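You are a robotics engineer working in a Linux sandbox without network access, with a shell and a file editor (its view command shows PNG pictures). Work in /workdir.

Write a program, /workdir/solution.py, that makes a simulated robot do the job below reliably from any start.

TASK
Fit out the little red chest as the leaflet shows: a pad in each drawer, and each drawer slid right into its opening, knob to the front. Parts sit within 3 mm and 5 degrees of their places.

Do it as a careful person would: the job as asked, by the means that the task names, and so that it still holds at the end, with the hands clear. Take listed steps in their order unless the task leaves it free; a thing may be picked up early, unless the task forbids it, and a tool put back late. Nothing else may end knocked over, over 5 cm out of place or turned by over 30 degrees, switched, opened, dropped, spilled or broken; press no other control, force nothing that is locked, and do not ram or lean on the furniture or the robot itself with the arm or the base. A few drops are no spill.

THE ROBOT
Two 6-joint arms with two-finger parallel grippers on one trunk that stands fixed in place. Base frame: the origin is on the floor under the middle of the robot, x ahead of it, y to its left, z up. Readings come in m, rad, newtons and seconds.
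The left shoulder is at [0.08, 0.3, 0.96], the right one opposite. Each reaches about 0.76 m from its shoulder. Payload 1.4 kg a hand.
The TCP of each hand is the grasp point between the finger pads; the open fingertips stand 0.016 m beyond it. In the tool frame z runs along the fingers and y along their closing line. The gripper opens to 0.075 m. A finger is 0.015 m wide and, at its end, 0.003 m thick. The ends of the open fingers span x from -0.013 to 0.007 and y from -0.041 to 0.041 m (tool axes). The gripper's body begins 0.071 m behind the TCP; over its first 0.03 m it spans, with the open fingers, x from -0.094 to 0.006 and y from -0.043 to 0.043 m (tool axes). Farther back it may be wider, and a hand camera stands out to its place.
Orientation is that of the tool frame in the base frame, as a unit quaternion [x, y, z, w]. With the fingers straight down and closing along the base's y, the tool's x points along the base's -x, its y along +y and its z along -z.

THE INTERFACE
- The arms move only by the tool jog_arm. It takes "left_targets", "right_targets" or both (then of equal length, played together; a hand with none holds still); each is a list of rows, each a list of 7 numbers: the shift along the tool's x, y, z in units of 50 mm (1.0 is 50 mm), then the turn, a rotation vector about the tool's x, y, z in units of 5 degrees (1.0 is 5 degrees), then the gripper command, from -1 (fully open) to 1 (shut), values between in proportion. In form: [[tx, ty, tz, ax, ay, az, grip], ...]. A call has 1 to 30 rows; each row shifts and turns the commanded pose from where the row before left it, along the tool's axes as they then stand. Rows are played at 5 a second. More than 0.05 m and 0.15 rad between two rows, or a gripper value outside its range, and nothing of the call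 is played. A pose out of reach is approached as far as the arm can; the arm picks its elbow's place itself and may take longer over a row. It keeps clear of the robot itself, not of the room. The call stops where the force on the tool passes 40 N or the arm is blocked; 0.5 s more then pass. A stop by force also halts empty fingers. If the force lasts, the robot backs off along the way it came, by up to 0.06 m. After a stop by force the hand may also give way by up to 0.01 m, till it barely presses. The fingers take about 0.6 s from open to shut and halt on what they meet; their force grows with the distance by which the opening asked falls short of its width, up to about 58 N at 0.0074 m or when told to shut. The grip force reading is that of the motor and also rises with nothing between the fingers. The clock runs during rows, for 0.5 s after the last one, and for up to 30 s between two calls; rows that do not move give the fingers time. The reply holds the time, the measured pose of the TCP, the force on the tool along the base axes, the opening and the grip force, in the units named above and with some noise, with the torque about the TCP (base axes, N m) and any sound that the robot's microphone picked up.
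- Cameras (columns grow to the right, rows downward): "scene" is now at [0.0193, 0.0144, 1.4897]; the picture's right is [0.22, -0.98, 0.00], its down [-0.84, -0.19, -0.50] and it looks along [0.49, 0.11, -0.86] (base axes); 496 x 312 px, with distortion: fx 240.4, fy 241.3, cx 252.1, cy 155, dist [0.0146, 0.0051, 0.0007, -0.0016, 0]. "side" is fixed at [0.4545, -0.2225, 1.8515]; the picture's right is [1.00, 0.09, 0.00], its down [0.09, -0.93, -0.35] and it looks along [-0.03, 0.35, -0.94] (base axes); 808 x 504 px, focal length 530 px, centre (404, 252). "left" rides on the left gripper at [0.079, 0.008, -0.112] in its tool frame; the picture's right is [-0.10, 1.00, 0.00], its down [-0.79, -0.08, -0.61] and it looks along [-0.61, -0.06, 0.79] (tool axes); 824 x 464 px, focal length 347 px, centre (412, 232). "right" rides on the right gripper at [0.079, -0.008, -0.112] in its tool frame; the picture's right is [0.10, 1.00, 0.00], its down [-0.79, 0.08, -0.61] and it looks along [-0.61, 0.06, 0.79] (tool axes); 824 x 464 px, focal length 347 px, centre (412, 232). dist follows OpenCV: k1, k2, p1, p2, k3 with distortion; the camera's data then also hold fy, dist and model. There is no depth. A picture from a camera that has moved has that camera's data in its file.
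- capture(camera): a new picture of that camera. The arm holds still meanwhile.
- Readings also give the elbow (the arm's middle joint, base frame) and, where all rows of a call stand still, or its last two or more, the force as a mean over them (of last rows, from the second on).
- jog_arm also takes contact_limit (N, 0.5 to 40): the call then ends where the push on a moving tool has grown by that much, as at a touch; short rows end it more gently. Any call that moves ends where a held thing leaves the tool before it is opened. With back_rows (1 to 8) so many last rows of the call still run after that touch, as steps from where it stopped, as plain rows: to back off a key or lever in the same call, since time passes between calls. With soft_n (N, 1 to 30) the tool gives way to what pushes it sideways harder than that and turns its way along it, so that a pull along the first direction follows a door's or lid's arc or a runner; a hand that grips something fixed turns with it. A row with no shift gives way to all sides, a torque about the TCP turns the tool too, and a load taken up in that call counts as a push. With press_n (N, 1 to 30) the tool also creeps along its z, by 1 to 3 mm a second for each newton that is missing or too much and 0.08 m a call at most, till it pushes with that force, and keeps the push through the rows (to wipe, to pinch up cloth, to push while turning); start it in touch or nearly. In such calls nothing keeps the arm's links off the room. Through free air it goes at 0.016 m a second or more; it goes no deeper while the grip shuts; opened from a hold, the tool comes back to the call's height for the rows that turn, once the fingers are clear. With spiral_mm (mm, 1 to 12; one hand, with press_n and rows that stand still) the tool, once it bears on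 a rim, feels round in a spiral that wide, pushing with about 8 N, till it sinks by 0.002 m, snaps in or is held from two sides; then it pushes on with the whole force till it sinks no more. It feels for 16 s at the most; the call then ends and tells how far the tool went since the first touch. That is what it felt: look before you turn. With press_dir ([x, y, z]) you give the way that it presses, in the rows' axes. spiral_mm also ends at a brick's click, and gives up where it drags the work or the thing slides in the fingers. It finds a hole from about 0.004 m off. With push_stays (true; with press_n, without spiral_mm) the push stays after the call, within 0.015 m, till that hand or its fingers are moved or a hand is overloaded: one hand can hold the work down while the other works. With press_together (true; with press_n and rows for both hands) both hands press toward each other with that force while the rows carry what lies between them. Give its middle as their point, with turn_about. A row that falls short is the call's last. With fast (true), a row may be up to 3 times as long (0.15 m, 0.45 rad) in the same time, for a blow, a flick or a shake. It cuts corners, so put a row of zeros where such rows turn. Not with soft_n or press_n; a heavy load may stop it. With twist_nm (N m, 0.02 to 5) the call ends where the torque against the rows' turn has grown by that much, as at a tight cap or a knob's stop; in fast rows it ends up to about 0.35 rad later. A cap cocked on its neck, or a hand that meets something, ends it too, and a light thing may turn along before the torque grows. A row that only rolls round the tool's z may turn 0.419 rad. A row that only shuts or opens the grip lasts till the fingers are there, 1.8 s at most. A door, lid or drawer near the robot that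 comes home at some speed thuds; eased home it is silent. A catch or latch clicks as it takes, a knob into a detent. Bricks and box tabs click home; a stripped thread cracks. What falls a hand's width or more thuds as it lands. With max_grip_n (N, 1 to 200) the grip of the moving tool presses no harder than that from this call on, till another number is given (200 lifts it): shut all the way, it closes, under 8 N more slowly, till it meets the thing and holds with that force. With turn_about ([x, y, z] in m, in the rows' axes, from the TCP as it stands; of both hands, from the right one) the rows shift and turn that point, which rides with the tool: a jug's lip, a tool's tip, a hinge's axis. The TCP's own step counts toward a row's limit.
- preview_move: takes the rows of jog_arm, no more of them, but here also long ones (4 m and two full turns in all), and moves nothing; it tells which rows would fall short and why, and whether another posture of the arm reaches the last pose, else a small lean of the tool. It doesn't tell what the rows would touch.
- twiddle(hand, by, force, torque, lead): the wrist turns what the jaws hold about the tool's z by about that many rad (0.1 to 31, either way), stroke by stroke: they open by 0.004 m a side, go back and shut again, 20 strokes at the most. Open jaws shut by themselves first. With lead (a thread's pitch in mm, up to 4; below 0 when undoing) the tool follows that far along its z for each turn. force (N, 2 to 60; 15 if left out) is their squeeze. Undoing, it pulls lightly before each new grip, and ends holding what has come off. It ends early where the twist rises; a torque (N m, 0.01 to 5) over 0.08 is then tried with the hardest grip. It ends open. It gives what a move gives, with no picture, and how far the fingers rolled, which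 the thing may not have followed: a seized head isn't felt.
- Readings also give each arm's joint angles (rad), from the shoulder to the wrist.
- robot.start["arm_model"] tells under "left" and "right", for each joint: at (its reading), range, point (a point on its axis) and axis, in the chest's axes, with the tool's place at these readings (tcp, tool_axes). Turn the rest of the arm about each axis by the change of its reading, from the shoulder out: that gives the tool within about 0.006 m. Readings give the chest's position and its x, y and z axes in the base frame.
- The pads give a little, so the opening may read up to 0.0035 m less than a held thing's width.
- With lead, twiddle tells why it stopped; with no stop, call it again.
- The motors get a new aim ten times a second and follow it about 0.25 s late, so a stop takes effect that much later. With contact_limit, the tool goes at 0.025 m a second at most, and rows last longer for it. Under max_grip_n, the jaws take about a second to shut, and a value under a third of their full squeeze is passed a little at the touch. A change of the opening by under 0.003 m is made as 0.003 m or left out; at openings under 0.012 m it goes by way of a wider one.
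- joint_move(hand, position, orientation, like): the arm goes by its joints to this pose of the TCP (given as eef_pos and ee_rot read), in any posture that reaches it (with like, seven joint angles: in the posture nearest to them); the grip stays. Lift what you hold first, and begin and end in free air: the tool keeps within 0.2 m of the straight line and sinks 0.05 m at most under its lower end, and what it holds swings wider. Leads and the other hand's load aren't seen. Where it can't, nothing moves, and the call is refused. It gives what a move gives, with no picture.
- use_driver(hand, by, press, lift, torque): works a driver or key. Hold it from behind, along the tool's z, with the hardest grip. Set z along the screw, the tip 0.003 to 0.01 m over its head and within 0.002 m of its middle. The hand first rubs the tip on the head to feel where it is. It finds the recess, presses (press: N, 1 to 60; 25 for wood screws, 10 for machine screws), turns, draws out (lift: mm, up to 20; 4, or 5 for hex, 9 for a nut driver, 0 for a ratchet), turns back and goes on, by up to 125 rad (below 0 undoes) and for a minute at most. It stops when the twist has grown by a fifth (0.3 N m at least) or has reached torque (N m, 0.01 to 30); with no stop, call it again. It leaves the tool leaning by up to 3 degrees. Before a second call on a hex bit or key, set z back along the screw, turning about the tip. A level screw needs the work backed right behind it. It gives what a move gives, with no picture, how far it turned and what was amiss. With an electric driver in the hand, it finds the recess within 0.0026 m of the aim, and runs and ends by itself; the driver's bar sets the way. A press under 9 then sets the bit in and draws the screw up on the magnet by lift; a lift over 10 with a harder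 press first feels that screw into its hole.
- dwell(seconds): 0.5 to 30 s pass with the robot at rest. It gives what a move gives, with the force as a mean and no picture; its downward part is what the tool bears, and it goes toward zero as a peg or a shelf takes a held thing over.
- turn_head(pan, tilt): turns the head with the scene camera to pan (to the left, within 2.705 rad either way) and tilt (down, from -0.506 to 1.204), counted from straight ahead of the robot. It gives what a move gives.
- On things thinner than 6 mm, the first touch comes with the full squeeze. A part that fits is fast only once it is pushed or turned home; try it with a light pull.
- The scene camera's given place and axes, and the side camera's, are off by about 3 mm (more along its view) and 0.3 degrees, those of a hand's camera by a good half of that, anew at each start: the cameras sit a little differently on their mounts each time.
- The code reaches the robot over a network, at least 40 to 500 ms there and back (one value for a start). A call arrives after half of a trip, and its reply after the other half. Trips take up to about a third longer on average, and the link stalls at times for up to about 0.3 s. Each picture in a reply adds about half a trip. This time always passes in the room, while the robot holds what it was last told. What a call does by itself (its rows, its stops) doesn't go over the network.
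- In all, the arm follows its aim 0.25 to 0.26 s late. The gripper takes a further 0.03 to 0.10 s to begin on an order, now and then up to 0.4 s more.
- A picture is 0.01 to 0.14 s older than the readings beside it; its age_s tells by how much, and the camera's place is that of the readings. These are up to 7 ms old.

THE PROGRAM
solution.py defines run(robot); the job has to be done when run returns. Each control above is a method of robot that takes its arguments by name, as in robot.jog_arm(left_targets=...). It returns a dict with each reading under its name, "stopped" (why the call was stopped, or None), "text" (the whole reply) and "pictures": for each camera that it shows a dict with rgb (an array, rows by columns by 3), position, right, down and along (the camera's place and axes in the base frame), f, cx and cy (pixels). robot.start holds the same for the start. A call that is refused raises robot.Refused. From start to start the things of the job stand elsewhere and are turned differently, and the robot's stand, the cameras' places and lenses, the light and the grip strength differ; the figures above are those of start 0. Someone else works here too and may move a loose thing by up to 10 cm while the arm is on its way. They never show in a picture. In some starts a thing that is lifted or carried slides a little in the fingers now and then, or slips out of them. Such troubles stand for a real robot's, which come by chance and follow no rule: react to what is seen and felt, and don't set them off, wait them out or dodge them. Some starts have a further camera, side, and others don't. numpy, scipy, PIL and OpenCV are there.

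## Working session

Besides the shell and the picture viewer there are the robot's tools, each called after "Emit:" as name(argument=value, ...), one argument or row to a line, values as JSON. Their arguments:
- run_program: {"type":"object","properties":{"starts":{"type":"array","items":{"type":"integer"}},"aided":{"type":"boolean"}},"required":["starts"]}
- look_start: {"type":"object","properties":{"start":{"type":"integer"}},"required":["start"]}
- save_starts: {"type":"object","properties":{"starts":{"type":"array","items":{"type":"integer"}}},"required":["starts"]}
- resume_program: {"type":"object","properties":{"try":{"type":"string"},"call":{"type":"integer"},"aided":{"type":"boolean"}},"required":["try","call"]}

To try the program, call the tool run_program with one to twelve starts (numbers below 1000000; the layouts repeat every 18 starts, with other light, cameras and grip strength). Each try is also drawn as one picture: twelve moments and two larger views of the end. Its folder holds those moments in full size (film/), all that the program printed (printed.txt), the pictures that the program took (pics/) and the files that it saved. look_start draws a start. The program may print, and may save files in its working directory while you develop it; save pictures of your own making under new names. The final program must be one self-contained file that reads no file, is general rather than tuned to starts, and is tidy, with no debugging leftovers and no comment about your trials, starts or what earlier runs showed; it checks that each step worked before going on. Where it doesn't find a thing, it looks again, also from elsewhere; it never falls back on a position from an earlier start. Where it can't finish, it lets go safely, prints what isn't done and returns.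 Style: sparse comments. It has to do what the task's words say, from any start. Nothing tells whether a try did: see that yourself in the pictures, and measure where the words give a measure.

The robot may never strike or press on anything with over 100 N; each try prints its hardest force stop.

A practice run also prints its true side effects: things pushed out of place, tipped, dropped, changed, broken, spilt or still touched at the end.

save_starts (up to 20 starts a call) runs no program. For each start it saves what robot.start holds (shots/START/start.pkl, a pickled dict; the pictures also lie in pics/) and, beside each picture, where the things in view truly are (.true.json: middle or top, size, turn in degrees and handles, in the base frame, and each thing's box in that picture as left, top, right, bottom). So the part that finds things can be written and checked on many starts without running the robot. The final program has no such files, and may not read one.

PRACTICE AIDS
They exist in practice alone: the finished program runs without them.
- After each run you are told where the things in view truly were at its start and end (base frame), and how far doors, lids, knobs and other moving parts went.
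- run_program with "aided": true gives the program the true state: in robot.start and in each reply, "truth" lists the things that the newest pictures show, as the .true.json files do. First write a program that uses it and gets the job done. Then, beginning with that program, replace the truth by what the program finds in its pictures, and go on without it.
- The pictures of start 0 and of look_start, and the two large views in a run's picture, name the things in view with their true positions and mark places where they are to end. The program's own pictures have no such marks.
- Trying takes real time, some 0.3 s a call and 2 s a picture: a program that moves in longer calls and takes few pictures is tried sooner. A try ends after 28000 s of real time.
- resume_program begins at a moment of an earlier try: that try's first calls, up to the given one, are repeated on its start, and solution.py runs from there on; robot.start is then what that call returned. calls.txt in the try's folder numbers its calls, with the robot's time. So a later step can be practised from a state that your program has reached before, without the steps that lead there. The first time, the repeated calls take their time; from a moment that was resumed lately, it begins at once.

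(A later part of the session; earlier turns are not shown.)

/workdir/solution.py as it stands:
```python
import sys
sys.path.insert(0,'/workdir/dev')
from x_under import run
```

Emit:
run_program(
  starts=[364,372,363,370,382,390],
  aided=true,
)

```text
start 364: the program ran to its end; ended at 747 s after 306 calls; force stops 1, the hardest at 40 N; side effects: none; picture: runs/040_start364/film.png
truly, at the start (base frame, m): drawer chest case middle [0.456, 0.033, 0.785], turned 66.0 degrees; card drawer middle [0.207, -0.177, 0.755], turned 36.0 degrees; brooch pad middle [0.648, 0.056, 0.751], turned -155.0 degrees; card drawer middle [0.515, 0.17, 0.755], turned -143.0 degrees; brooch pad middle [0.373, -0.305, 0.751], turned -137.0 degrees; card drawer middle [0.315, -0.083, 0.755], turned -141.0 degrees; ring pad middle [0.725, 0.182, 0.751], turned -115.0 degrees; card drawer middle [0.606, 0.237, 0.755], turned 35.0 degrees; ring pad middle [0.395, -0.182, 0.751], turned -111.0 degrees; movement cover middle [0.166, -0.378, 0.756], turned -45.0 degrees; parts rest middle [0.184, -0.396, 0.747], turned -45.0 degrees; wing knob middle [0.216, -0.428, 0.759], turned -135.0 degrees; long divider middle [0.117, -0.456, 0.761], turned -45.0 degrees; leaflet middle [0.708, -0.247, 0.873], turned -129.0 degrees
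truly, at the end (base frame, m): drawer chest case middle [0.384, 0.019, 0.785], turned 24.0 degrees; card drawer middle [0.149, -0.146, 0.755], turned 38.0 degrees; brooch pad middle [0.648, 0.056, 0.751], turned -155.0 degrees; card drawer middle [0.515, 0.17, 0.755], turned -143.0 degrees; brooch pad middle [0.48, -0.252, 0.751], turned -27.0 degrees; card drawer middle [0.268, -0.241, 0.755], turned -168.0 degrees; ring pad middle [0.725, 0.182, 0.751], turned -115.0 degrees; card drawer middle [0.606, 0.237, 0.755], turned 35.0 degrees; ring pad middle [0.446, -0.127, 0.751], turned -110.0 degrees; long divider middle [0.117, -0.456, 0.761], turned -45.0 degrees; short divider middle [0.085, -0.488, 0.761], turned -45.0 degrees; short divider middle [0.053, -0.52, 0.761], turned -45.0 degrees; divider rack middle [0.085, -0.488, 0.748], turned -135.0 degrees; wing knob middle [0.216, -0.428, 0.759], turned -135.0 degrees; movement cover middle [0.166, -0.378, 0.756], turned -45.0 degrees; parts rest middle [0.184, -0.396, 0.747], turned -45.0 degrees
Looking again: the teal part has moved
Looking again: no way to get a pad into the teal drawer
Looking again: no way to get a pad into the teal drawer
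Looking again: no way to get a pad into the teal drawer
Looking again: the black part has moved
Looking again: no way to get a pad into the teal drawer
Looking again: no way to get a pad into the teal drawer
Looking again: the teal part has moved
Looking again: no way to get a pad into the teal drawer
Looking again: no way to get a pad into the teal drawer
Looking again: the teal part has moved
Looking again: no way to get a pad into the teal drawer
Looking again: the right arm was stopped: stopped in row 14 (right hand): the force on the tool passed its limit at 40 N (the readings are from after the stop); the commanded pose is now the measured one
Looking again: no way to get a pad into the teal drawer
Looking again: no way to get a pad into the teal drawer
Looking again: no way to get a pad into the teal drawer
Looking again: no way to get a pad into the teal drawer
Looking again: no way to get a pad into the teal drawer
Looking again: no way to get a pad into the teal drawer
Looking again: no way to get a pad into the teal drawer
Looking again: no way to get a pad into the teal drawer
Looking again: no way to get a pad into the teal drawer
Looking again: no way to get a pad into the teal drawer
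Looking again: no way to get a pad into the teal drawer
Looking again: no way to get a pad into the teal drawer
Looking again: no way to get a pad into the teal drawer
Looking again: no way to get a pad into the teal drawer
Looking again: no way to get a pad into the teal drawer
Looking again: no way to get a pad into the teal drawer
Looking again: no way to get a pad into the teal drawer
Looking again: no way to get a pad into the teal drawer
Looking again: no way to get a pad into the teal drawer
Looking again: no way to get a pad into the teal drawer
Looking again: no way to get a pad into the teal drawer
Looking again: no way to get a pad into the teal drawer
Looking again: no way to get a pad into the teal drawer
Looking again: no way to get a pad into the teal drawer
Looking again: no way to get a pad into the teal drawer
Looking again: no way to get a pad into the teal drawer
Looking again: no way to get a pad into the teal drawer
Looking again: no way to get a pad into the teal drawer

start 372: the program ran to its end; ended at 553 s after 269 calls; force stops 0; side effects: none; picture: runs/040_start372/film.png
truly, at the start (base frame, m): drawer chest case middle [0.4, 0.041, 0.785], turned -53.0 degrees; card drawer middle [0.208, -0.135, 0.755], turned -138.0 degrees; brooch pad middle [0.629, -0.043, 0.751], turned 147.0 degrees; card drawer middle [0.524, 0.098, 0.755], turned -168.0 degrees; brooch pad middle [0.328, -0.222, 0.751], turned -70.0 degrees; card drawer middle [0.516, -0.123, 0.755], turned -141.0 degrees; ring pad middle [0.742, 0.042, 0.751], turned -119.0 degrees; card drawer middle [0.65, 0.219, 0.755], turned -163.0 degrees; ring pad middle [0.379, -0.118, 0.751], turned -149.0 degrees; movement cover middle [0.166, -0.378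, 0.756], turned -45.0 degrees; parts rest middle [0.184, -0.396, 0.747], turned -45.0 degrees; wing knob middle [0.216, -0.428, 0.759], turned -135.0 degrees; divider rack middle [0.085, -0.488, 0.748], turned -135.0 degrees
truly, at the end (base frame, m): drawer chest case middle [0.37, -0.048, 0.785], turned -8.0 degrees; card drawer middle [0.115, -0.157, 0.755], turned -131.0 degrees; brooch pad middle [0.629, -0.043, 0.751], turned 147.0 degrees; card drawer middle [0.524, 0.098, 0.755], turned -168.0 degrees; brooch pad middle [0.481, -0.246, 0.751], turned -23.0 degrees; card drawer middle [0.516, -0.123, 0.755], turned -141.0 degrees; ring pad middle [0.742, 0.042, 0.751], turned -119.0 degrees; card drawer middle [0.65, 0.219, 0.755], turned -163.0 degrees; ring pad middle [0.342, -0.252, 0.751], turned 177.0 degrees; long divider middle [0.117, -0.456, 0.761], turned -45.0 degrees; short divider middle [0.085, -0.488, 0.761], turned -45.0 degrees; short divider middle [0.053, -0.52, 0.761], turned -45.0 degrees; wing knob middle [0.216, -0.428, 0.759], turned -135.0 degrees; divider rack middle [0.085, -0.488, 0.748], turned -135.0 degrees; movement cover middle [0.166, -0.378, 0.756], turned -45.0 degrees; parts rest middle [0.184, -0.396, 0.747], turned -45.0 degrees
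Looking again: no way to get a pad into the teal drawer
Looking again: no way to get a pad into the teal drawer
Looking again: no way to get a pad into the teal drawer
Looking again: no way to get a pad into the teal drawer
Looking again: no way to get a pad into the teal drawer
Looking again: no way to get a pad into the teal drawer
Looking again: no way to get a pad into the teal drawer
Looking again: no way to get a pad into the teal drawer
Looking again: the fingers missed the teal part
Looking again: the right arm was stopped: it fell short
Looking again: the right arm was stopped: it fell short
Looking again: the teal part has moved
Looking again: no way to get a pad into the teal drawer
Looking again: no way to get a pad into the teal drawer
Looking again: no way to get a pad into the teal drawer
Looking again: no way to get a pad into the teal drawer
Looking again: no way to get a pad into the teal drawer
Looking again: no way to get a pad into the teal drawer
Looking again: no way to get a pad into the teal drawer
Looking again: no way to get a pad into the teal drawer
Looking again: no way to get a pad into the teal drawer
Looking again: no way to get a pad into the teal drawer
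Looking again: no way to get a pad into the teal drawer
Looking again: no way to get a pad into the teal drawer
Looking again: no way to get a pad into the teal drawer
Looking again: no way to get a pad into the teal drawer
Looking again: no way to get a pad into the teal drawer
Looking again: no way to get a pad into the teal drawer
Looking again: no way to get a pad into the teal drawer
Looking again: no way to get a pad into the teal drawer
Looking again: no way to get a pad into the teal drawer
Looking again: no way to get a pad into the teal drawer
Looking again: no way to get a pad into the teal drawer
Looking again: no way to get a pad into the teal drawer
Looking again: no way to get a pad into the teal drawer
Looking again: no way to get a pad into the teal drawer
Looking again: no way to get a pad into the teal drawer
Looking again: no way to get a pad into the teal drawer
Looking again: no way to get a pad into the teal drawer
Looking again: no way to get a pad into the teal drawer
Looking again: no way to get a pad into the teal drawer

start 363: the program ran to its end; ended at 1009 s after 422 calls; force stops 0; side effects: none; picture: runs/040_start363/film.png
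truly, at the start (base frame, m): drawer chest case middle [0.41, 0.051, 0.785], turned 66.0 degrees; card drawer middle [0.24, -0.207, 0.755], turned -139.0 degrees; brooch pad middle [0.575, -0.03, 0.751], turned -165.0 degrees; card drawer middle [0.574, 0.116, 0.755], turned -119.0 degrees; brooch pad middle [0.38, -0.285, 0.751], turned -1.0 degrees; card drawer middle [0.309, -0.049, 0.755], turned -141.0 degrees; ring pad middle [0.721, 0.154, 0.751], turned 88.0 degrees; card drawer middle [0.599, 0.26, 0.755], turned -153.0 degrees; ring pad middle [0.436, -0.122, 0.751], turned -168.0 degrees; movement cover middle [0.166, -0.378, 0.756], turned -45.0 degrees; parts rest middle [0.184, -0.396, 0.747], turned -45.0 degrees; wing knob middle [0.216, -0.428, 0.759], turned -135.0 degrees; leaflet middle [0.672, -0.27, 0.873], turned -124.0 degrees
truly, at the end (base frame, m): drawer chest case middle [0.435, 0.02, 0.785], turned 1.0 degrees; card drawer middle [0.129, -0.246, 0.755], turned -131.0 degrees; brooch pad middle [0.575, -0.03, 0.751], turned -165.0 degrees; card drawer middle [0.574, 0.116, 0.755], turned -119.0 degrees; brooch pad middle [0.368, -0.404, 0.751], turned 103.0 degrees; card drawer middle [0.316, -0.254, 0.755], turned 163.0 degrees; ring pad middle [0.721, 0.154, 0.751], turned 88.0 degrees; card drawer middle [0.599, 0.26, 0.755], turned -153.0 degrees; ring pad middle [0.436, -0.122, 0.751], turned -168.0 degrees; long divider middle [0.117, -0.456, 0.761], turned -45.0 degrees; short divider middle [0.085, -0.488, 0.761], turned -45.0 degrees; short divider middle [0.053, -0.52, 0.761], turned -45.0 degrees; divider rack middle [0.085, -0.488, 0.748], turned -135.0 degrees; wing knob middle [0.215, -0.428, 0.759], turned -134.0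 degrees; movement cover middle [0.165, -0.379, 0.756], turned -44.0 degrees; parts rest middle [0.183, -0.397, 0.747], turned -44.0 degrees
Looking again: no way to lift the teal part
Looking again: no way to lift the teal part
Looking again: no way to lift the teal part
Looking again: no way to lift the teal part
Looking again: no way to lift the teal part
Looking again: no way to lift the teal part
Looking again: no way to lift the teal part
Looking again: no way to lift the teal part
Looking again: no way to lift the teal part
Looking again: no way to lift the teal part
Looking again: no way to lift the teal part
Looking again: no way to get a pad into the teal drawer
Looking again: no way to get a pad into the teal drawer
Looking again: no way to get a pad into the teal drawer
Looking again: no way to get a pad into the teal drawer
Looking again: no way to get a pad into the teal drawer
Looking again: no way to get a pad into the teal drawer
Looking again: no way to get a pad into the teal drawer
Looking again: the right arm was stopped: it fell short
Looking again: no way to get a pad into the teal drawer
Looking again: the right arm was stopped: it fell short
Looking again: no way to get a pad into the teal drawer
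Looking again: no way to get a pad into the teal drawer
Looking again: no way to get a pad into the teal drawer
Looking again: no way to get a pad into the teal drawer
Looking again: no way to get a pad into the teal drawer
Looking again: no way to get a pad into the teal drawer
Looking again: no way to get a pad into the teal drawer
Looking again: no way to get a pad into the teal drawer
Looking again: no way to get a pad into the teal drawer
Looking again: no way to get a pad into the teal drawer
Looking again: no way to get a pad into the teal drawer
Looking again: no way to get a pad into the teal drawer
Looking again: no way to get a pad into the teal drawer
Looking again: no way to get a pad into the teal drawer
Looking again: no way to get a pad into the teal drawer
Looking again: no way to get a pad into the teal drawer
Looking again: no way to get a pad into the teal drawer
GAVE UP (145,-240,-131)

start 370: the program ran to its end; ended at 3915 s after 1619 calls; force stops 0; side effects: chest yellow on the floor; picture: runs/040_start370/film.png
truly, at the start (base frame, m): drawer chest case middle [0.506, -0.088, 0.785], turned 61.0 degrees; card drawer middle [0.295, -0.412, 0.755], turned -95.0 degrees; brooch pad middle [0.482, 0.037, 0.751], turned -82.0 degrees; card drawer middle [0.22, -0.084, 0.755], turned -7.0 degrees; brooch pad middle [0.52, -0.384, 0.751], turned -78.0 degrees; card drawer middle [0.299, -0.233, 0.755], turned 132.0 degrees; ring pad middle [0.483, 0.153, 0.751], turned -96.0 degrees; card drawer middle [0.303, 0.068, 0.755], turned -56.0 degrees; ring pad middle [0.463, -0.276, 0.751], turned -59.0 degrees; leaflet middle [0.703, -0.167, 0.873], turned -91.0 degrees
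truly, at the end (base frame, m): drawer chest case middle [0.506, -0.088, 0.785], turned 61.0 degrees; card drawer middle [0.295, -0.412, 0.755], turned -95.0 degrees; brooch pad middle [0.482, 0.037, 0.751], turned -82.0 degrees; card drawer middle [0.193, -0.373, 0.015], turned 102.0 degrees; brooch pad middle [0.52, -0.384, 0.751], turned -78.0 degrees; card drawer middle [0.299, -0.233, 0.755], turned 132.0 degrees; ring pad middle [0.483, 0.153, 0.751], turned -96.0 degrees; card drawer middle [0.303, 0.068, 0.755], turned -56.0 degrees; ring pad middle [0.463, -0.276, 0.751], turned -59.0 degrees; movement cover middle [0.385, -0.6, 0.756], turned 0.0 degrees; parts rest middle [0.41, -0.6, 0.747], turned 0.0 degrees; long divider middle [0.405, -0.69, 0.761], turned 0.0 degrees; wing knob middle [0.455, -0.6, 0.759], turned -90.0 degrees; short divider middle [0.405, -0.735, 0.761], turned 0.0 degrees; divider rack middle [0.405, -0.735, 0.748], turned -90.0 degrees; short divider middle [0.405, -0.78, 0.761], turned 0.0 degrees
truly, parts that move: glue warmer heat switch turns from -7 (shut) to 7 (open) degrees: -7 at the start, -7 to -7 on the way, -7 at the end
Looking again: can't find these parts: yellow
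Looking again: can't find these parts: yellow
Looking again: can't find these parts: yellow
Looking again: can't find these parts: yellow
Looking again: can't find these parts: yellow
Looking again: can't find these parts: yellow
Looking again: can't find these parts: yellow
Looking again: can't find these parts: yellow
Looking again: can't find these parts: yellow
Looking again: can't find these parts: yellow
Looking again: can't find these parts: yellow
Looking again: can't find these parts: yellow
Looking again: can't find these parts: yellow
Looking again: can't find these parts: yellow
Looking again: can't find these parts: yellow
Looking again: can't find these parts: yellow
Looking again: can't find these parts: yellow
Looking again: can't find these parts: yellow
Looking again: can't find these parts: yellow
Looking again: can't find these parts: yellow
Looking again: can't find these parts: yellow
Looking again: can't find these parts: yellow
Looking again: can't find these parts: yellow
Looking again: can't find these parts: yellow
Looking again: can't find these parts: yellow
Looking again: can't find these parts: yellow
Looking again: can't find these parts: yellow
Looking again: can't find these parts: yellow
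Looking again: can't find these parts: yellow
Looking again: can't find these parts: yellow
Looking again: can't find these parts: yellow
Looking again: can't find these parts: yellow
Looking again: can't find these parts: yellow
Looking again: can't find these parts: yellow
Looking again: can't find these parts: yellow
Looking again: can't find these parts: yellow
Looking again: can't find these parts: yellow
Looking again: can't find these parts: yellow
Looking again: can't find these parts: yellow
Looking again: can't find these parts: yellow
Looking again: can't find these parts: yellow

start 382: the program ran to its end; ended at 674 s after 277 calls; force stops 0; side effects: none; picture: runs/040_start382/film.png
truly, at the start (base frame, m): drawer chest case middle [0.456, 0.033, 0.785], turned 66.0 degrees; card drawer middle [0.207, -0.177, 0.755], turned 36.0 degrees; brooch pad middle [0.648, 0.056, 0.751], turned -155.0 degrees; card drawer middle [0.515, 0.17, 0.755], turned -143.0 degrees; brooch pad middle [0.373, -0.305, 0.751], turned -137.0 degrees; card drawer middle [0.315, -0.083, 0.755], turned -141.0 degrees; ring pad middle [0.725, 0.182, 0.751], turned -115.0 degrees; card drawer middle [0.606, 0.237, 0.755], turned 35.0 degrees; ring pad middle [0.395, -0.182, 0.751], turned -111.0 degrees; movement cover middle [0.166, -0.378, 0.756], turned -45.0 degrees; parts rest middle [0.184, -0.396, 0.747], turned -45.0 degrees; wing knob middle [0.216, -0.428, 0.759], turned -135.0 degrees; leaflet middle [0.708, -0.247, 0.873], turned -129.0 degrees
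truly, at the end (base frame, m): drawer chest case middle [0.493, -0.161, 0.785], turned -11.0 degrees; card drawer middle [0.143, -0.153, 0.755], turned 42.0 degrees; brooch pad middle [0.648, 0.056, 0.751], turned -155.0 degrees; card drawer middle [0.515, 0.17, 0.755], turned -143.0 degrees; brooch pad middle [0.345, -0.398, 0.751], turned -108.0 degrees; card drawer middle [0.337, -0.039, 0.755], turned -140.0 degrees; ring pad middle [0.725, 0.182, 0.751], turned -115.0 degrees; card drawer middle [0.606, 0.237, 0.755], turned 35.0 degrees; ring pad middle [0.309, -0.224, 0.751], turned -30.0 degrees; long divider middle [0.117, -0.456, 0.761], turned -45.0 degrees; short divider middle [0.085, -0.488, 0.761], turned -45.0 degrees; short divider middle [0.053, -0.52, 0.761], turned -45.0 degrees; divider rack middle [0.085, -0.488, 0.748], turned -135.0 degrees; wing knob middle [0.216, -0.428, 0.759], turned -135.0 degrees; movement cover middle [0.166, -0.378, 0.756], turned -45.0 degrees; parts rest middle [0.184, -0.396, 0.747], turned -45.0 degrees
Looking again: no way to get a pad into the teal drawer
Looking again: no way to get a pad into the teal drawer
Looking again: the teal part has moved
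Looking again: no way to get a pad into the teal drawer
Looking again: no way to get a pad into the teal drawer
Looking again: no way to get a pad into the teal drawer
Looking again: no way to get a pad into the teal drawer
Looking again: no way to get a pad into the teal drawer
Looking again: no way to get a pad into the teal drawer
Looking again: no way to get a pad into the teal drawer
Looking again: no way to get a pad into the teal drawer
Looking again: no way to get a pad into the teal drawer
Looking again: no way to get a pad into the teal drawer
Looking again: no way to get a pad into the teal drawer
Looking again: no way to get a pad into the teal drawer
Looking again: the right arm was stopped: it fell short
Looking again: no way to get a pad into the teal drawer
Looking again: no way to get a pad into the teal drawer
Looking again: no way to get a pad into the teal drawer
Looking again: no way to get a pad into the teal drawer
Looking again: no way to get a pad into the teal drawer
Looking again: no way to get a pad into the teal drawer
Looking again: no way to get a pad into the teal drawer
Looking again: no way to get a pad into the teal drawer
Looking again: no way to get a pad into the teal drawer
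Looking again: no way to get a pad into the teal drawer
Looking again: no way to get a pad into the teal drawer
Looking again: no way to get a pad into the teal drawer
Looking again: no way to get a pad into the teal drawer
Looking again: no way to get a pad into the teal drawer
Looking again: no way to get a pad into the teal drawer
Looking again: no way to get a pad into the teal drawer
Looking again: no way to get a pad into the teal drawer
Looking again: no way to get a pad into the teal drawer
Looking again: no way to get a pad into the teal drawer
Looking again: no way to get a pad into the teal drawer
Looking again: no way to get a pad into the teal drawer
Looking again: no way to get a pad into the teal drawer
Looking again: no way to get a pad into the teal drawer
Looking again: no way to get a pad into the teal drawer
Looking again: no way to get a pad into the teal drawer

start 390: the program ran to its end; ended at 618 s after 288 calls; force stops 0; side effects: none; picture: runs/040_start390/film.png
truly, at the start (base frame, m): drawer chest case middle [0.4, 0.041, 0.785], turned -53.0 degrees; card drawer middle [0.208, -0.135, 0.755], turned -138.0 degrees; brooch pad middle [0.629, -0.043, 0.751], turned 147.0 degrees; card drawer middle [0.524, 0.098, 0.755], turned -168.0 degrees; brooch pad middle [0.328, -0.222, 0.751], turned -70.0 degrees; card drawer middle [0.516, -0.123, 0.755], turned -141.0 degrees; ring pad middle [0.742, 0.042, 0.751], turned -119.0 degrees; card drawer middle [0.65, 0.219, 0.755], turned -163.0 degrees; ring pad middle [0.379, -0.118, 0.751], turned -149.0 degrees; movement cover middle [0.166, -0.378, 0.756], turned -45.0 degrees; parts rest middle [0.184, -0.396, 0.747], turned -45.0 degrees; wing knob middle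 [0.216, -0.428, 0.759], turned -135.0 degrees
truly, at the end (base frame, m): drawer chest case middle [0.369, -0.037, 0.785], turned -9.0 degrees; card drawer middle [0.137, -0.161, 0.755], turned -130.0 degrees; brooch pad middle [0.629, -0.043, 0.751], turned 147.0 degrees; card drawer middle [0.524, 0.098, 0.755], turned -168.0 degrees; brooch pad middle [0.441, -0.229, 0.751], turned -144.0 degrees; card drawer middle [0.516, -0.123, 0.755], turned -141.0 degrees; ring pad middle [0.742, 0.042, 0.751], turned -119.0 degrees; card drawer middle [0.65, 0.219, 0.755], turned -163.0 degrees; ring pad middle [0.335, -0.266, 0.751], turned 19.0 degrees; long divider middle [0.117, -0.456, 0.761], turned -45.0 degrees; short divider middle [0.085, -0.488, 0.761], turned -45.0 degrees; short divider middle [0.053, -0.52, 0.761], turned -45.0 degrees; wing knob middle [0.216, -0.428, 0.759], turned -135.0 degrees; divider rack middle [0.085, -0.488, 0.748], turned -135.0 degrees; movement cover middle [0.166, -0.378, 0.756], turned -45.0 degrees; parts rest middle [0.184, -0.396, 0.747], turned -45.0 degrees
Looking again: the teal part has moved
Looking again: no way to get a pad into the teal drawer
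Looking again: no way to get a pad into the teal drawer
Looking again: no way to get a pad into the teal drawer
Looking again: no way to get a pad into the teal drawer
Looking again: the right arm was stopped: it fell short
Looking again: no way to get a pad into the teal drawer
Looking again: no way to get a pad into the teal drawer
Looking again: no way to get a pad into the teal drawer
Looking again: no way to get a pad into the teal drawer
Looking again: no way to get a pad into the teal drawer
Looking again: no way to get a pad into the teal drawer
Looking again: no way to get a pad into the teal drawer
Looking again: no way to get a pad into the teal drawer
Looking again: no way to get a pad into the teal drawer
Looking again: no way to get a pad into the teal drawer
Looking again: no way to get a pad into the teal drawer
Looking again: no way to get a pad into the teal drawer
Looking again: no way to get a pad into the teal drawer
Looking again: no way to get a pad into the teal drawer
Looking again: no way to get a pad into the teal drawer
Looking again: no way to get a pad into the teal drawer
Looking again: no way to get a pad into the teal drawer
Looking again: no way to get a pad into the teal drawer
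Looking again: no way to get a pad into the teal drawer
Looking again: no way to get a pad into the teal drawer
Looking again: no way to get a pad into the teal drawer
Looking again: no way to get a pad into the teal drawer
Looking again: no way to get a pad into the teal drawer
Looking again: no way to get a pad into the teal drawer
Looking again: no way to get a pad into the teal drawer
Looking again: no way to get a pad into the teal drawer
Looking again: no way to get a pad into the teal drawer
Looking again: no way to get a pad into the teal drawer
Looking again: no way to get a pad into the teal drawer
Looking again: no way to get a pad into the teal drawer
Looking again: no way to get a pad into the teal drawer
Looking again: no way to get a pad into the teal drawer
Looking again: no way to get a pad into the teal drawer
Looking again: no way to get a pad into the teal drawer
Looking again: no way to get a pad into the teal drawer
```

```bash
cd /workdir; ls; ls src src_bak039; wc -l src/*.py src_bak039/*.py; ls runs | tail -20; cat dev/build.sh
```

```text
dev
final_037.py
pics
runs
shots
solution.py
src
src_bak020
src_bak024
src_bak025
src_bak027
src_bak029
src_bak034
src_bak036
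src_bak039
start0
src:
a_geometry.py
b_shapes.py
c_view.py
d_arm.py
e_world.py
f_motions.py
g_observer.py
h_handler.py
i_fitter.py

src_bak039:
a_geometry.py
b_shapes.py
c_view.py
d_arm.py
e_world.py
f_motions.py
g_observer.py
h_handler.py
i_fitter.py
   105 src/a_geometry.py
   113 src/b_shapes.py
   389 src/c_view.py
   262 src/d_arm.py
   167 src/e_world.py
   187 src/f_motions.py
   300 src/g_observer.py
   262 src/h_handler.py
   433 src/i_fitter.py
   105 src_bak039/a_geometry.py
   113 src_bak039/b_shapes.py
   389 src_bak039/c_view.py
   259 src_bak039/d_arm.py
   163 src_bak039/e_world.py
   175 src_bak039/f_motions.py
   300 src_bak039/g_observer.py
   261 src_bak039/h_handler.py
   428 src_bak039/i_fitter.py
  4411 total
037_start1016
038_start331
039_start342
039_start345
039_start346
039_start347
039_start351
039_start352
039_start353
039_start354
039_start355
039_start356
039_start357
039_start359
040_start363
040_start364
040_start370
040_start372
040_start382
040_start390
cd /workdir; cat src/[a-z]_*.py | grep -v "note(" > /tmp/final.py
python - <<'P'
import ast,re,collections
s=open('/tmp/final.py').read(); t=ast.parse(s)
for i,l in enumerate(s.split('\n'),1):
    if len(l)>120 or l!=l.rstrip(): print('long',i,len(l),l.strip()[:60])
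words=collections.Counter(re.findall(r'\w+',s))
for n in ast.walk(t):
    names=[n.name] if isinstance(n,(ast.FunctionDef,ast.ClassDef)) else [n.id] if isinstance(n,ast.Name) else [n.attr] if isinstance(n,ast.Attribute) and isinstance(n.ctx,ast.Store) else [a.name for a in n.names] if isinstance(n,(ast.Import,ast.ImportFrom)) else []
    for x in names:
        if words[x]==1 and (not isinstance(n,ast.Name) or isinstance(n.ctx,ast.Store)): print('once',x,n.lineno)
for f in ast.walk(t):
    if isinstance(f,ast.FunctionDef):
        st={n.id for n in ast.walk(f) if isinstance(n,ast.Name) and isinstance(n.ctx,ast.Store)}|{a.arg for a in f.args.args}
        ld={n.id for n in ast.walk(f) if isinstance(n,ast.Name) and not isinstance(n.ctx,ast.Store)}|{n.target.id for n in ast.walk(f) if isinstance(n,ast.AugAssign) and isinstance(n.target,ast.Name)}
        for x in st-ld-{'_','self'}: print('unused',f.name,x)
for m in re.finditer(r'\n(\n*)(# -----|def |class )',s):
    if len(m.group(1)) not in (2,) and not s[:m.start()].split('\n')[-1].startswith(('# ---','@')): print('blank lines',len(m.group(1)),s.count('\n',0,m.end())+1)
print(len(s.split('\n')),'lines')
P
```

```bash
cd /workdir; rm -rf src_bak040; cp -r src src_bak040; rm -r src; cp -r src_bak039 src; cd dev; bash build.sh; cp /tmp/final.py /workdir/solution.py; cp /tmp/final.py /workdir/final_039.py; cd ..; diff final_037.py solution.py; tail -30 runs/040_start370/log.txt | cut -c1-200
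```

```text
once numpy 12
once run 2185
once __missing__ 181
2190 lines
185c185,186
< SHAPES = Shapes(chest=chest_shape(), **{c: drawer_shape(c) for c in DRAWERS}, **{c: pad_shape(c) for c in PADS})
---
> SHAPES = Shapes(chest=chest_shape(), **{c: drawer_shape(c) for c in DRAWERS}, **{c: pad_shape(c) for c in PADS},
>                 beam=Shape((0.157, 0.412), 0.89, [("black", -50, 157, -412, 412, 800, 890)]))
226d226
< BEAM = grid((-0.05, 0.157), (-0.412, 0.412), (0.8, 0.89))
259c259
<         for points in solids:
---
>         for points in filter(len, solids):
827,829c827,829
<     def view(self, picture, T, opening):
<         fingers = [(FINGER + (0, opening / 2, 0)) * (1, s, 1) for s in (1, -1)]
<         return View(picture, T @ self.mount, [apply(T, solid) for solid in [BODY] + fingers], T[:2, 3], self.grey)
---
>     def view(self, picture, T, opening, *solids):
>         hand = [BODY] + [(FINGER + (0, opening / 2, 0)) * (1, s, 1) for s in (1, -1)]
>         return View(picture, T @ self.mount, [*solids, *(apply(T, part) for part in hand)], T[:2, 3], self.grey)
837c837,838
<         view = self.view(picture, self.pose, self.opening)
---
>         beam = SHAPES["beam"].edge
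>         view = self.view(picture, self.pose, self.opening, beam[apply(inv(self.pose @ self.mount), beam)[:, 2] > 0.03])
1287c1288,1289
<         return View(picture, camera_pose(picture), [BEAM] + (self.busy.solids() if self.busy else []), (0.45, 0))
---
>         solids = [SHAPES["beam"].edge] + (self.busy.solids() if self.busy else [])
>         return View(picture, camera_pose(picture), solids, (0.45, 0))
1356c1358
<         """Look with a hand where the head can't see well: where the thing was, behind the chest, near and far."""
---
>         """Look with a hand where the thing was, under the robot's beam, behind the chest, near and far."""
1358a1361,1362
>         if thing.last is not None and thing.last[0, 3] < 0.3:
>             spots.insert(1, np.array([0.16, thing.last[1, 3]]))
1431,1432c1435,1436
<             eye = (poses[i] @ arm.mount)[:3, 3]
<             cost[i] -= np.mean(shown[i] * (cast(eye, points - eye, hidden_by + arm.carried(poses[i]))[0] > 0.99))
---
>             eye, items = (poses[i] @ arm.mount)[:3, 3], hidden_by + arm.carried(poses[i]) + [("beam", pose())]
>             cost[i] -= np.mean(shown[i] * (cast(eye, points - eye, items)[0] > 0.99))
      fit 1549 yellow 0.14 moved -9.2 -2.0 1.3 / 0.3 3.8 1.2
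1584 seek yellow last (620,-120,0)
      fit 1586 yellow 0.16 moved -6.1 11.1 1.3 / 18.6 10.0 7.4
      fit 1586 yellow 0.11 moved -6.1 -0.0 1.3 / -3.1 5.1 8.4
      fit 1586 yellow 0.10 moved -2.0 2.3 0.4 / -2.0 -3.8 -1.9
      fit 1586 yellow 0.13 moved 13.3 0.5 -13.9 / 3.4 1.4 1.5
      fit 1586 yellow 0.19 moved -3.5 0.6 -3.2 / -0.9 6.2 -2.8
      fit 1586 yellow 0.08 moved 0.6 9.4 4.5 / -1.7 -3.1 -0.3
      fit 1586 yellow 0.16 moved 1.2 1.0 0.9 / -0.5 4.6 0.8
      fit 1586 yellow 0.05 moved -1.8 4.1 0.8 / -3.3 1.0 3.8
      fit 1586 yellow 0.19 moved -5.6 3.5 -6.4 / 3.6 1.8 -0.1
      fit 1586 yellow 0.13 moved 1.0 9.9 -4.3 / 13.9 -7.2 4.5
      fit 1586 yellow 0.09 moved -5.7 1.8 -4.5 / 12.8 5.2 1.8
      fit 1586 yellow 0.09 moved -4.0 4.9 0.2 / 15.8 8.1 -5.2
      fit 1586 yellow 0.16 moved -11.1 -4.4 6.1 / 7.3 12.9 12.9
      fit 1586 yellow 0.17 moved 5.4 -6.5 2.8 / -3.9 -0.2 3.5
      fit 1586 yellow 0.17 moved 7.4 -22.6 8.7 / -17.9 -4.7 -3.5
      fit 1586 yellow 0.23 moved 0.4 2.2 1.3 / -2.1 -5.2 -0.1
      fit 1586 yellow 0.28 moved 3.6 -3.0 -2.8 / 2.2 13.2 7.1
      fit 1586 yellow 0.10 moved 8.1 8.2 0.9 / 3.3 3.3 3.9
      fit 1586 yellow 0.32 moved -0.8 1.9 1.8 / -0.2 1.1 -0.4
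      fit 1586 yellow 0.34 moved 11.8 -6.5 3.6 / 1.4 -1.8 -1.8
      fit 1586 yellow 0.19 moved -1.3 -4.5 -2.0 / -9.8 7.6 -1.3
      fit 1586 yellow 0.23 moved -0.2 16.0 8.3 / 1.4 -13.1 3.5
      fit 1586 yellow 0.20 moved -4.0 0.6 -2.9 / 0.6 12.2 -2.5
      fit 1586 yellow 0.17 moved -0.0 -6.3 1.6 / -4.2 1.0 1.2
      fit 1586 yellow 0.17 moved 9.4 -2.6 7.7 / 4.5 -8.3 -2.9
      fit 1586 yellow 0.16 moved 1.2 -4.5 -3.1 / -0.1 -7.3 -11.7
      fit 1586 yellow 0.20 moved -0.6 -0.4 -2.5 / -0.8 -5.6 -0.1
      fit 1586 yellow 0.15 moved 3.3 11.0 7.3 / 2.5 2.5 -5.3
```

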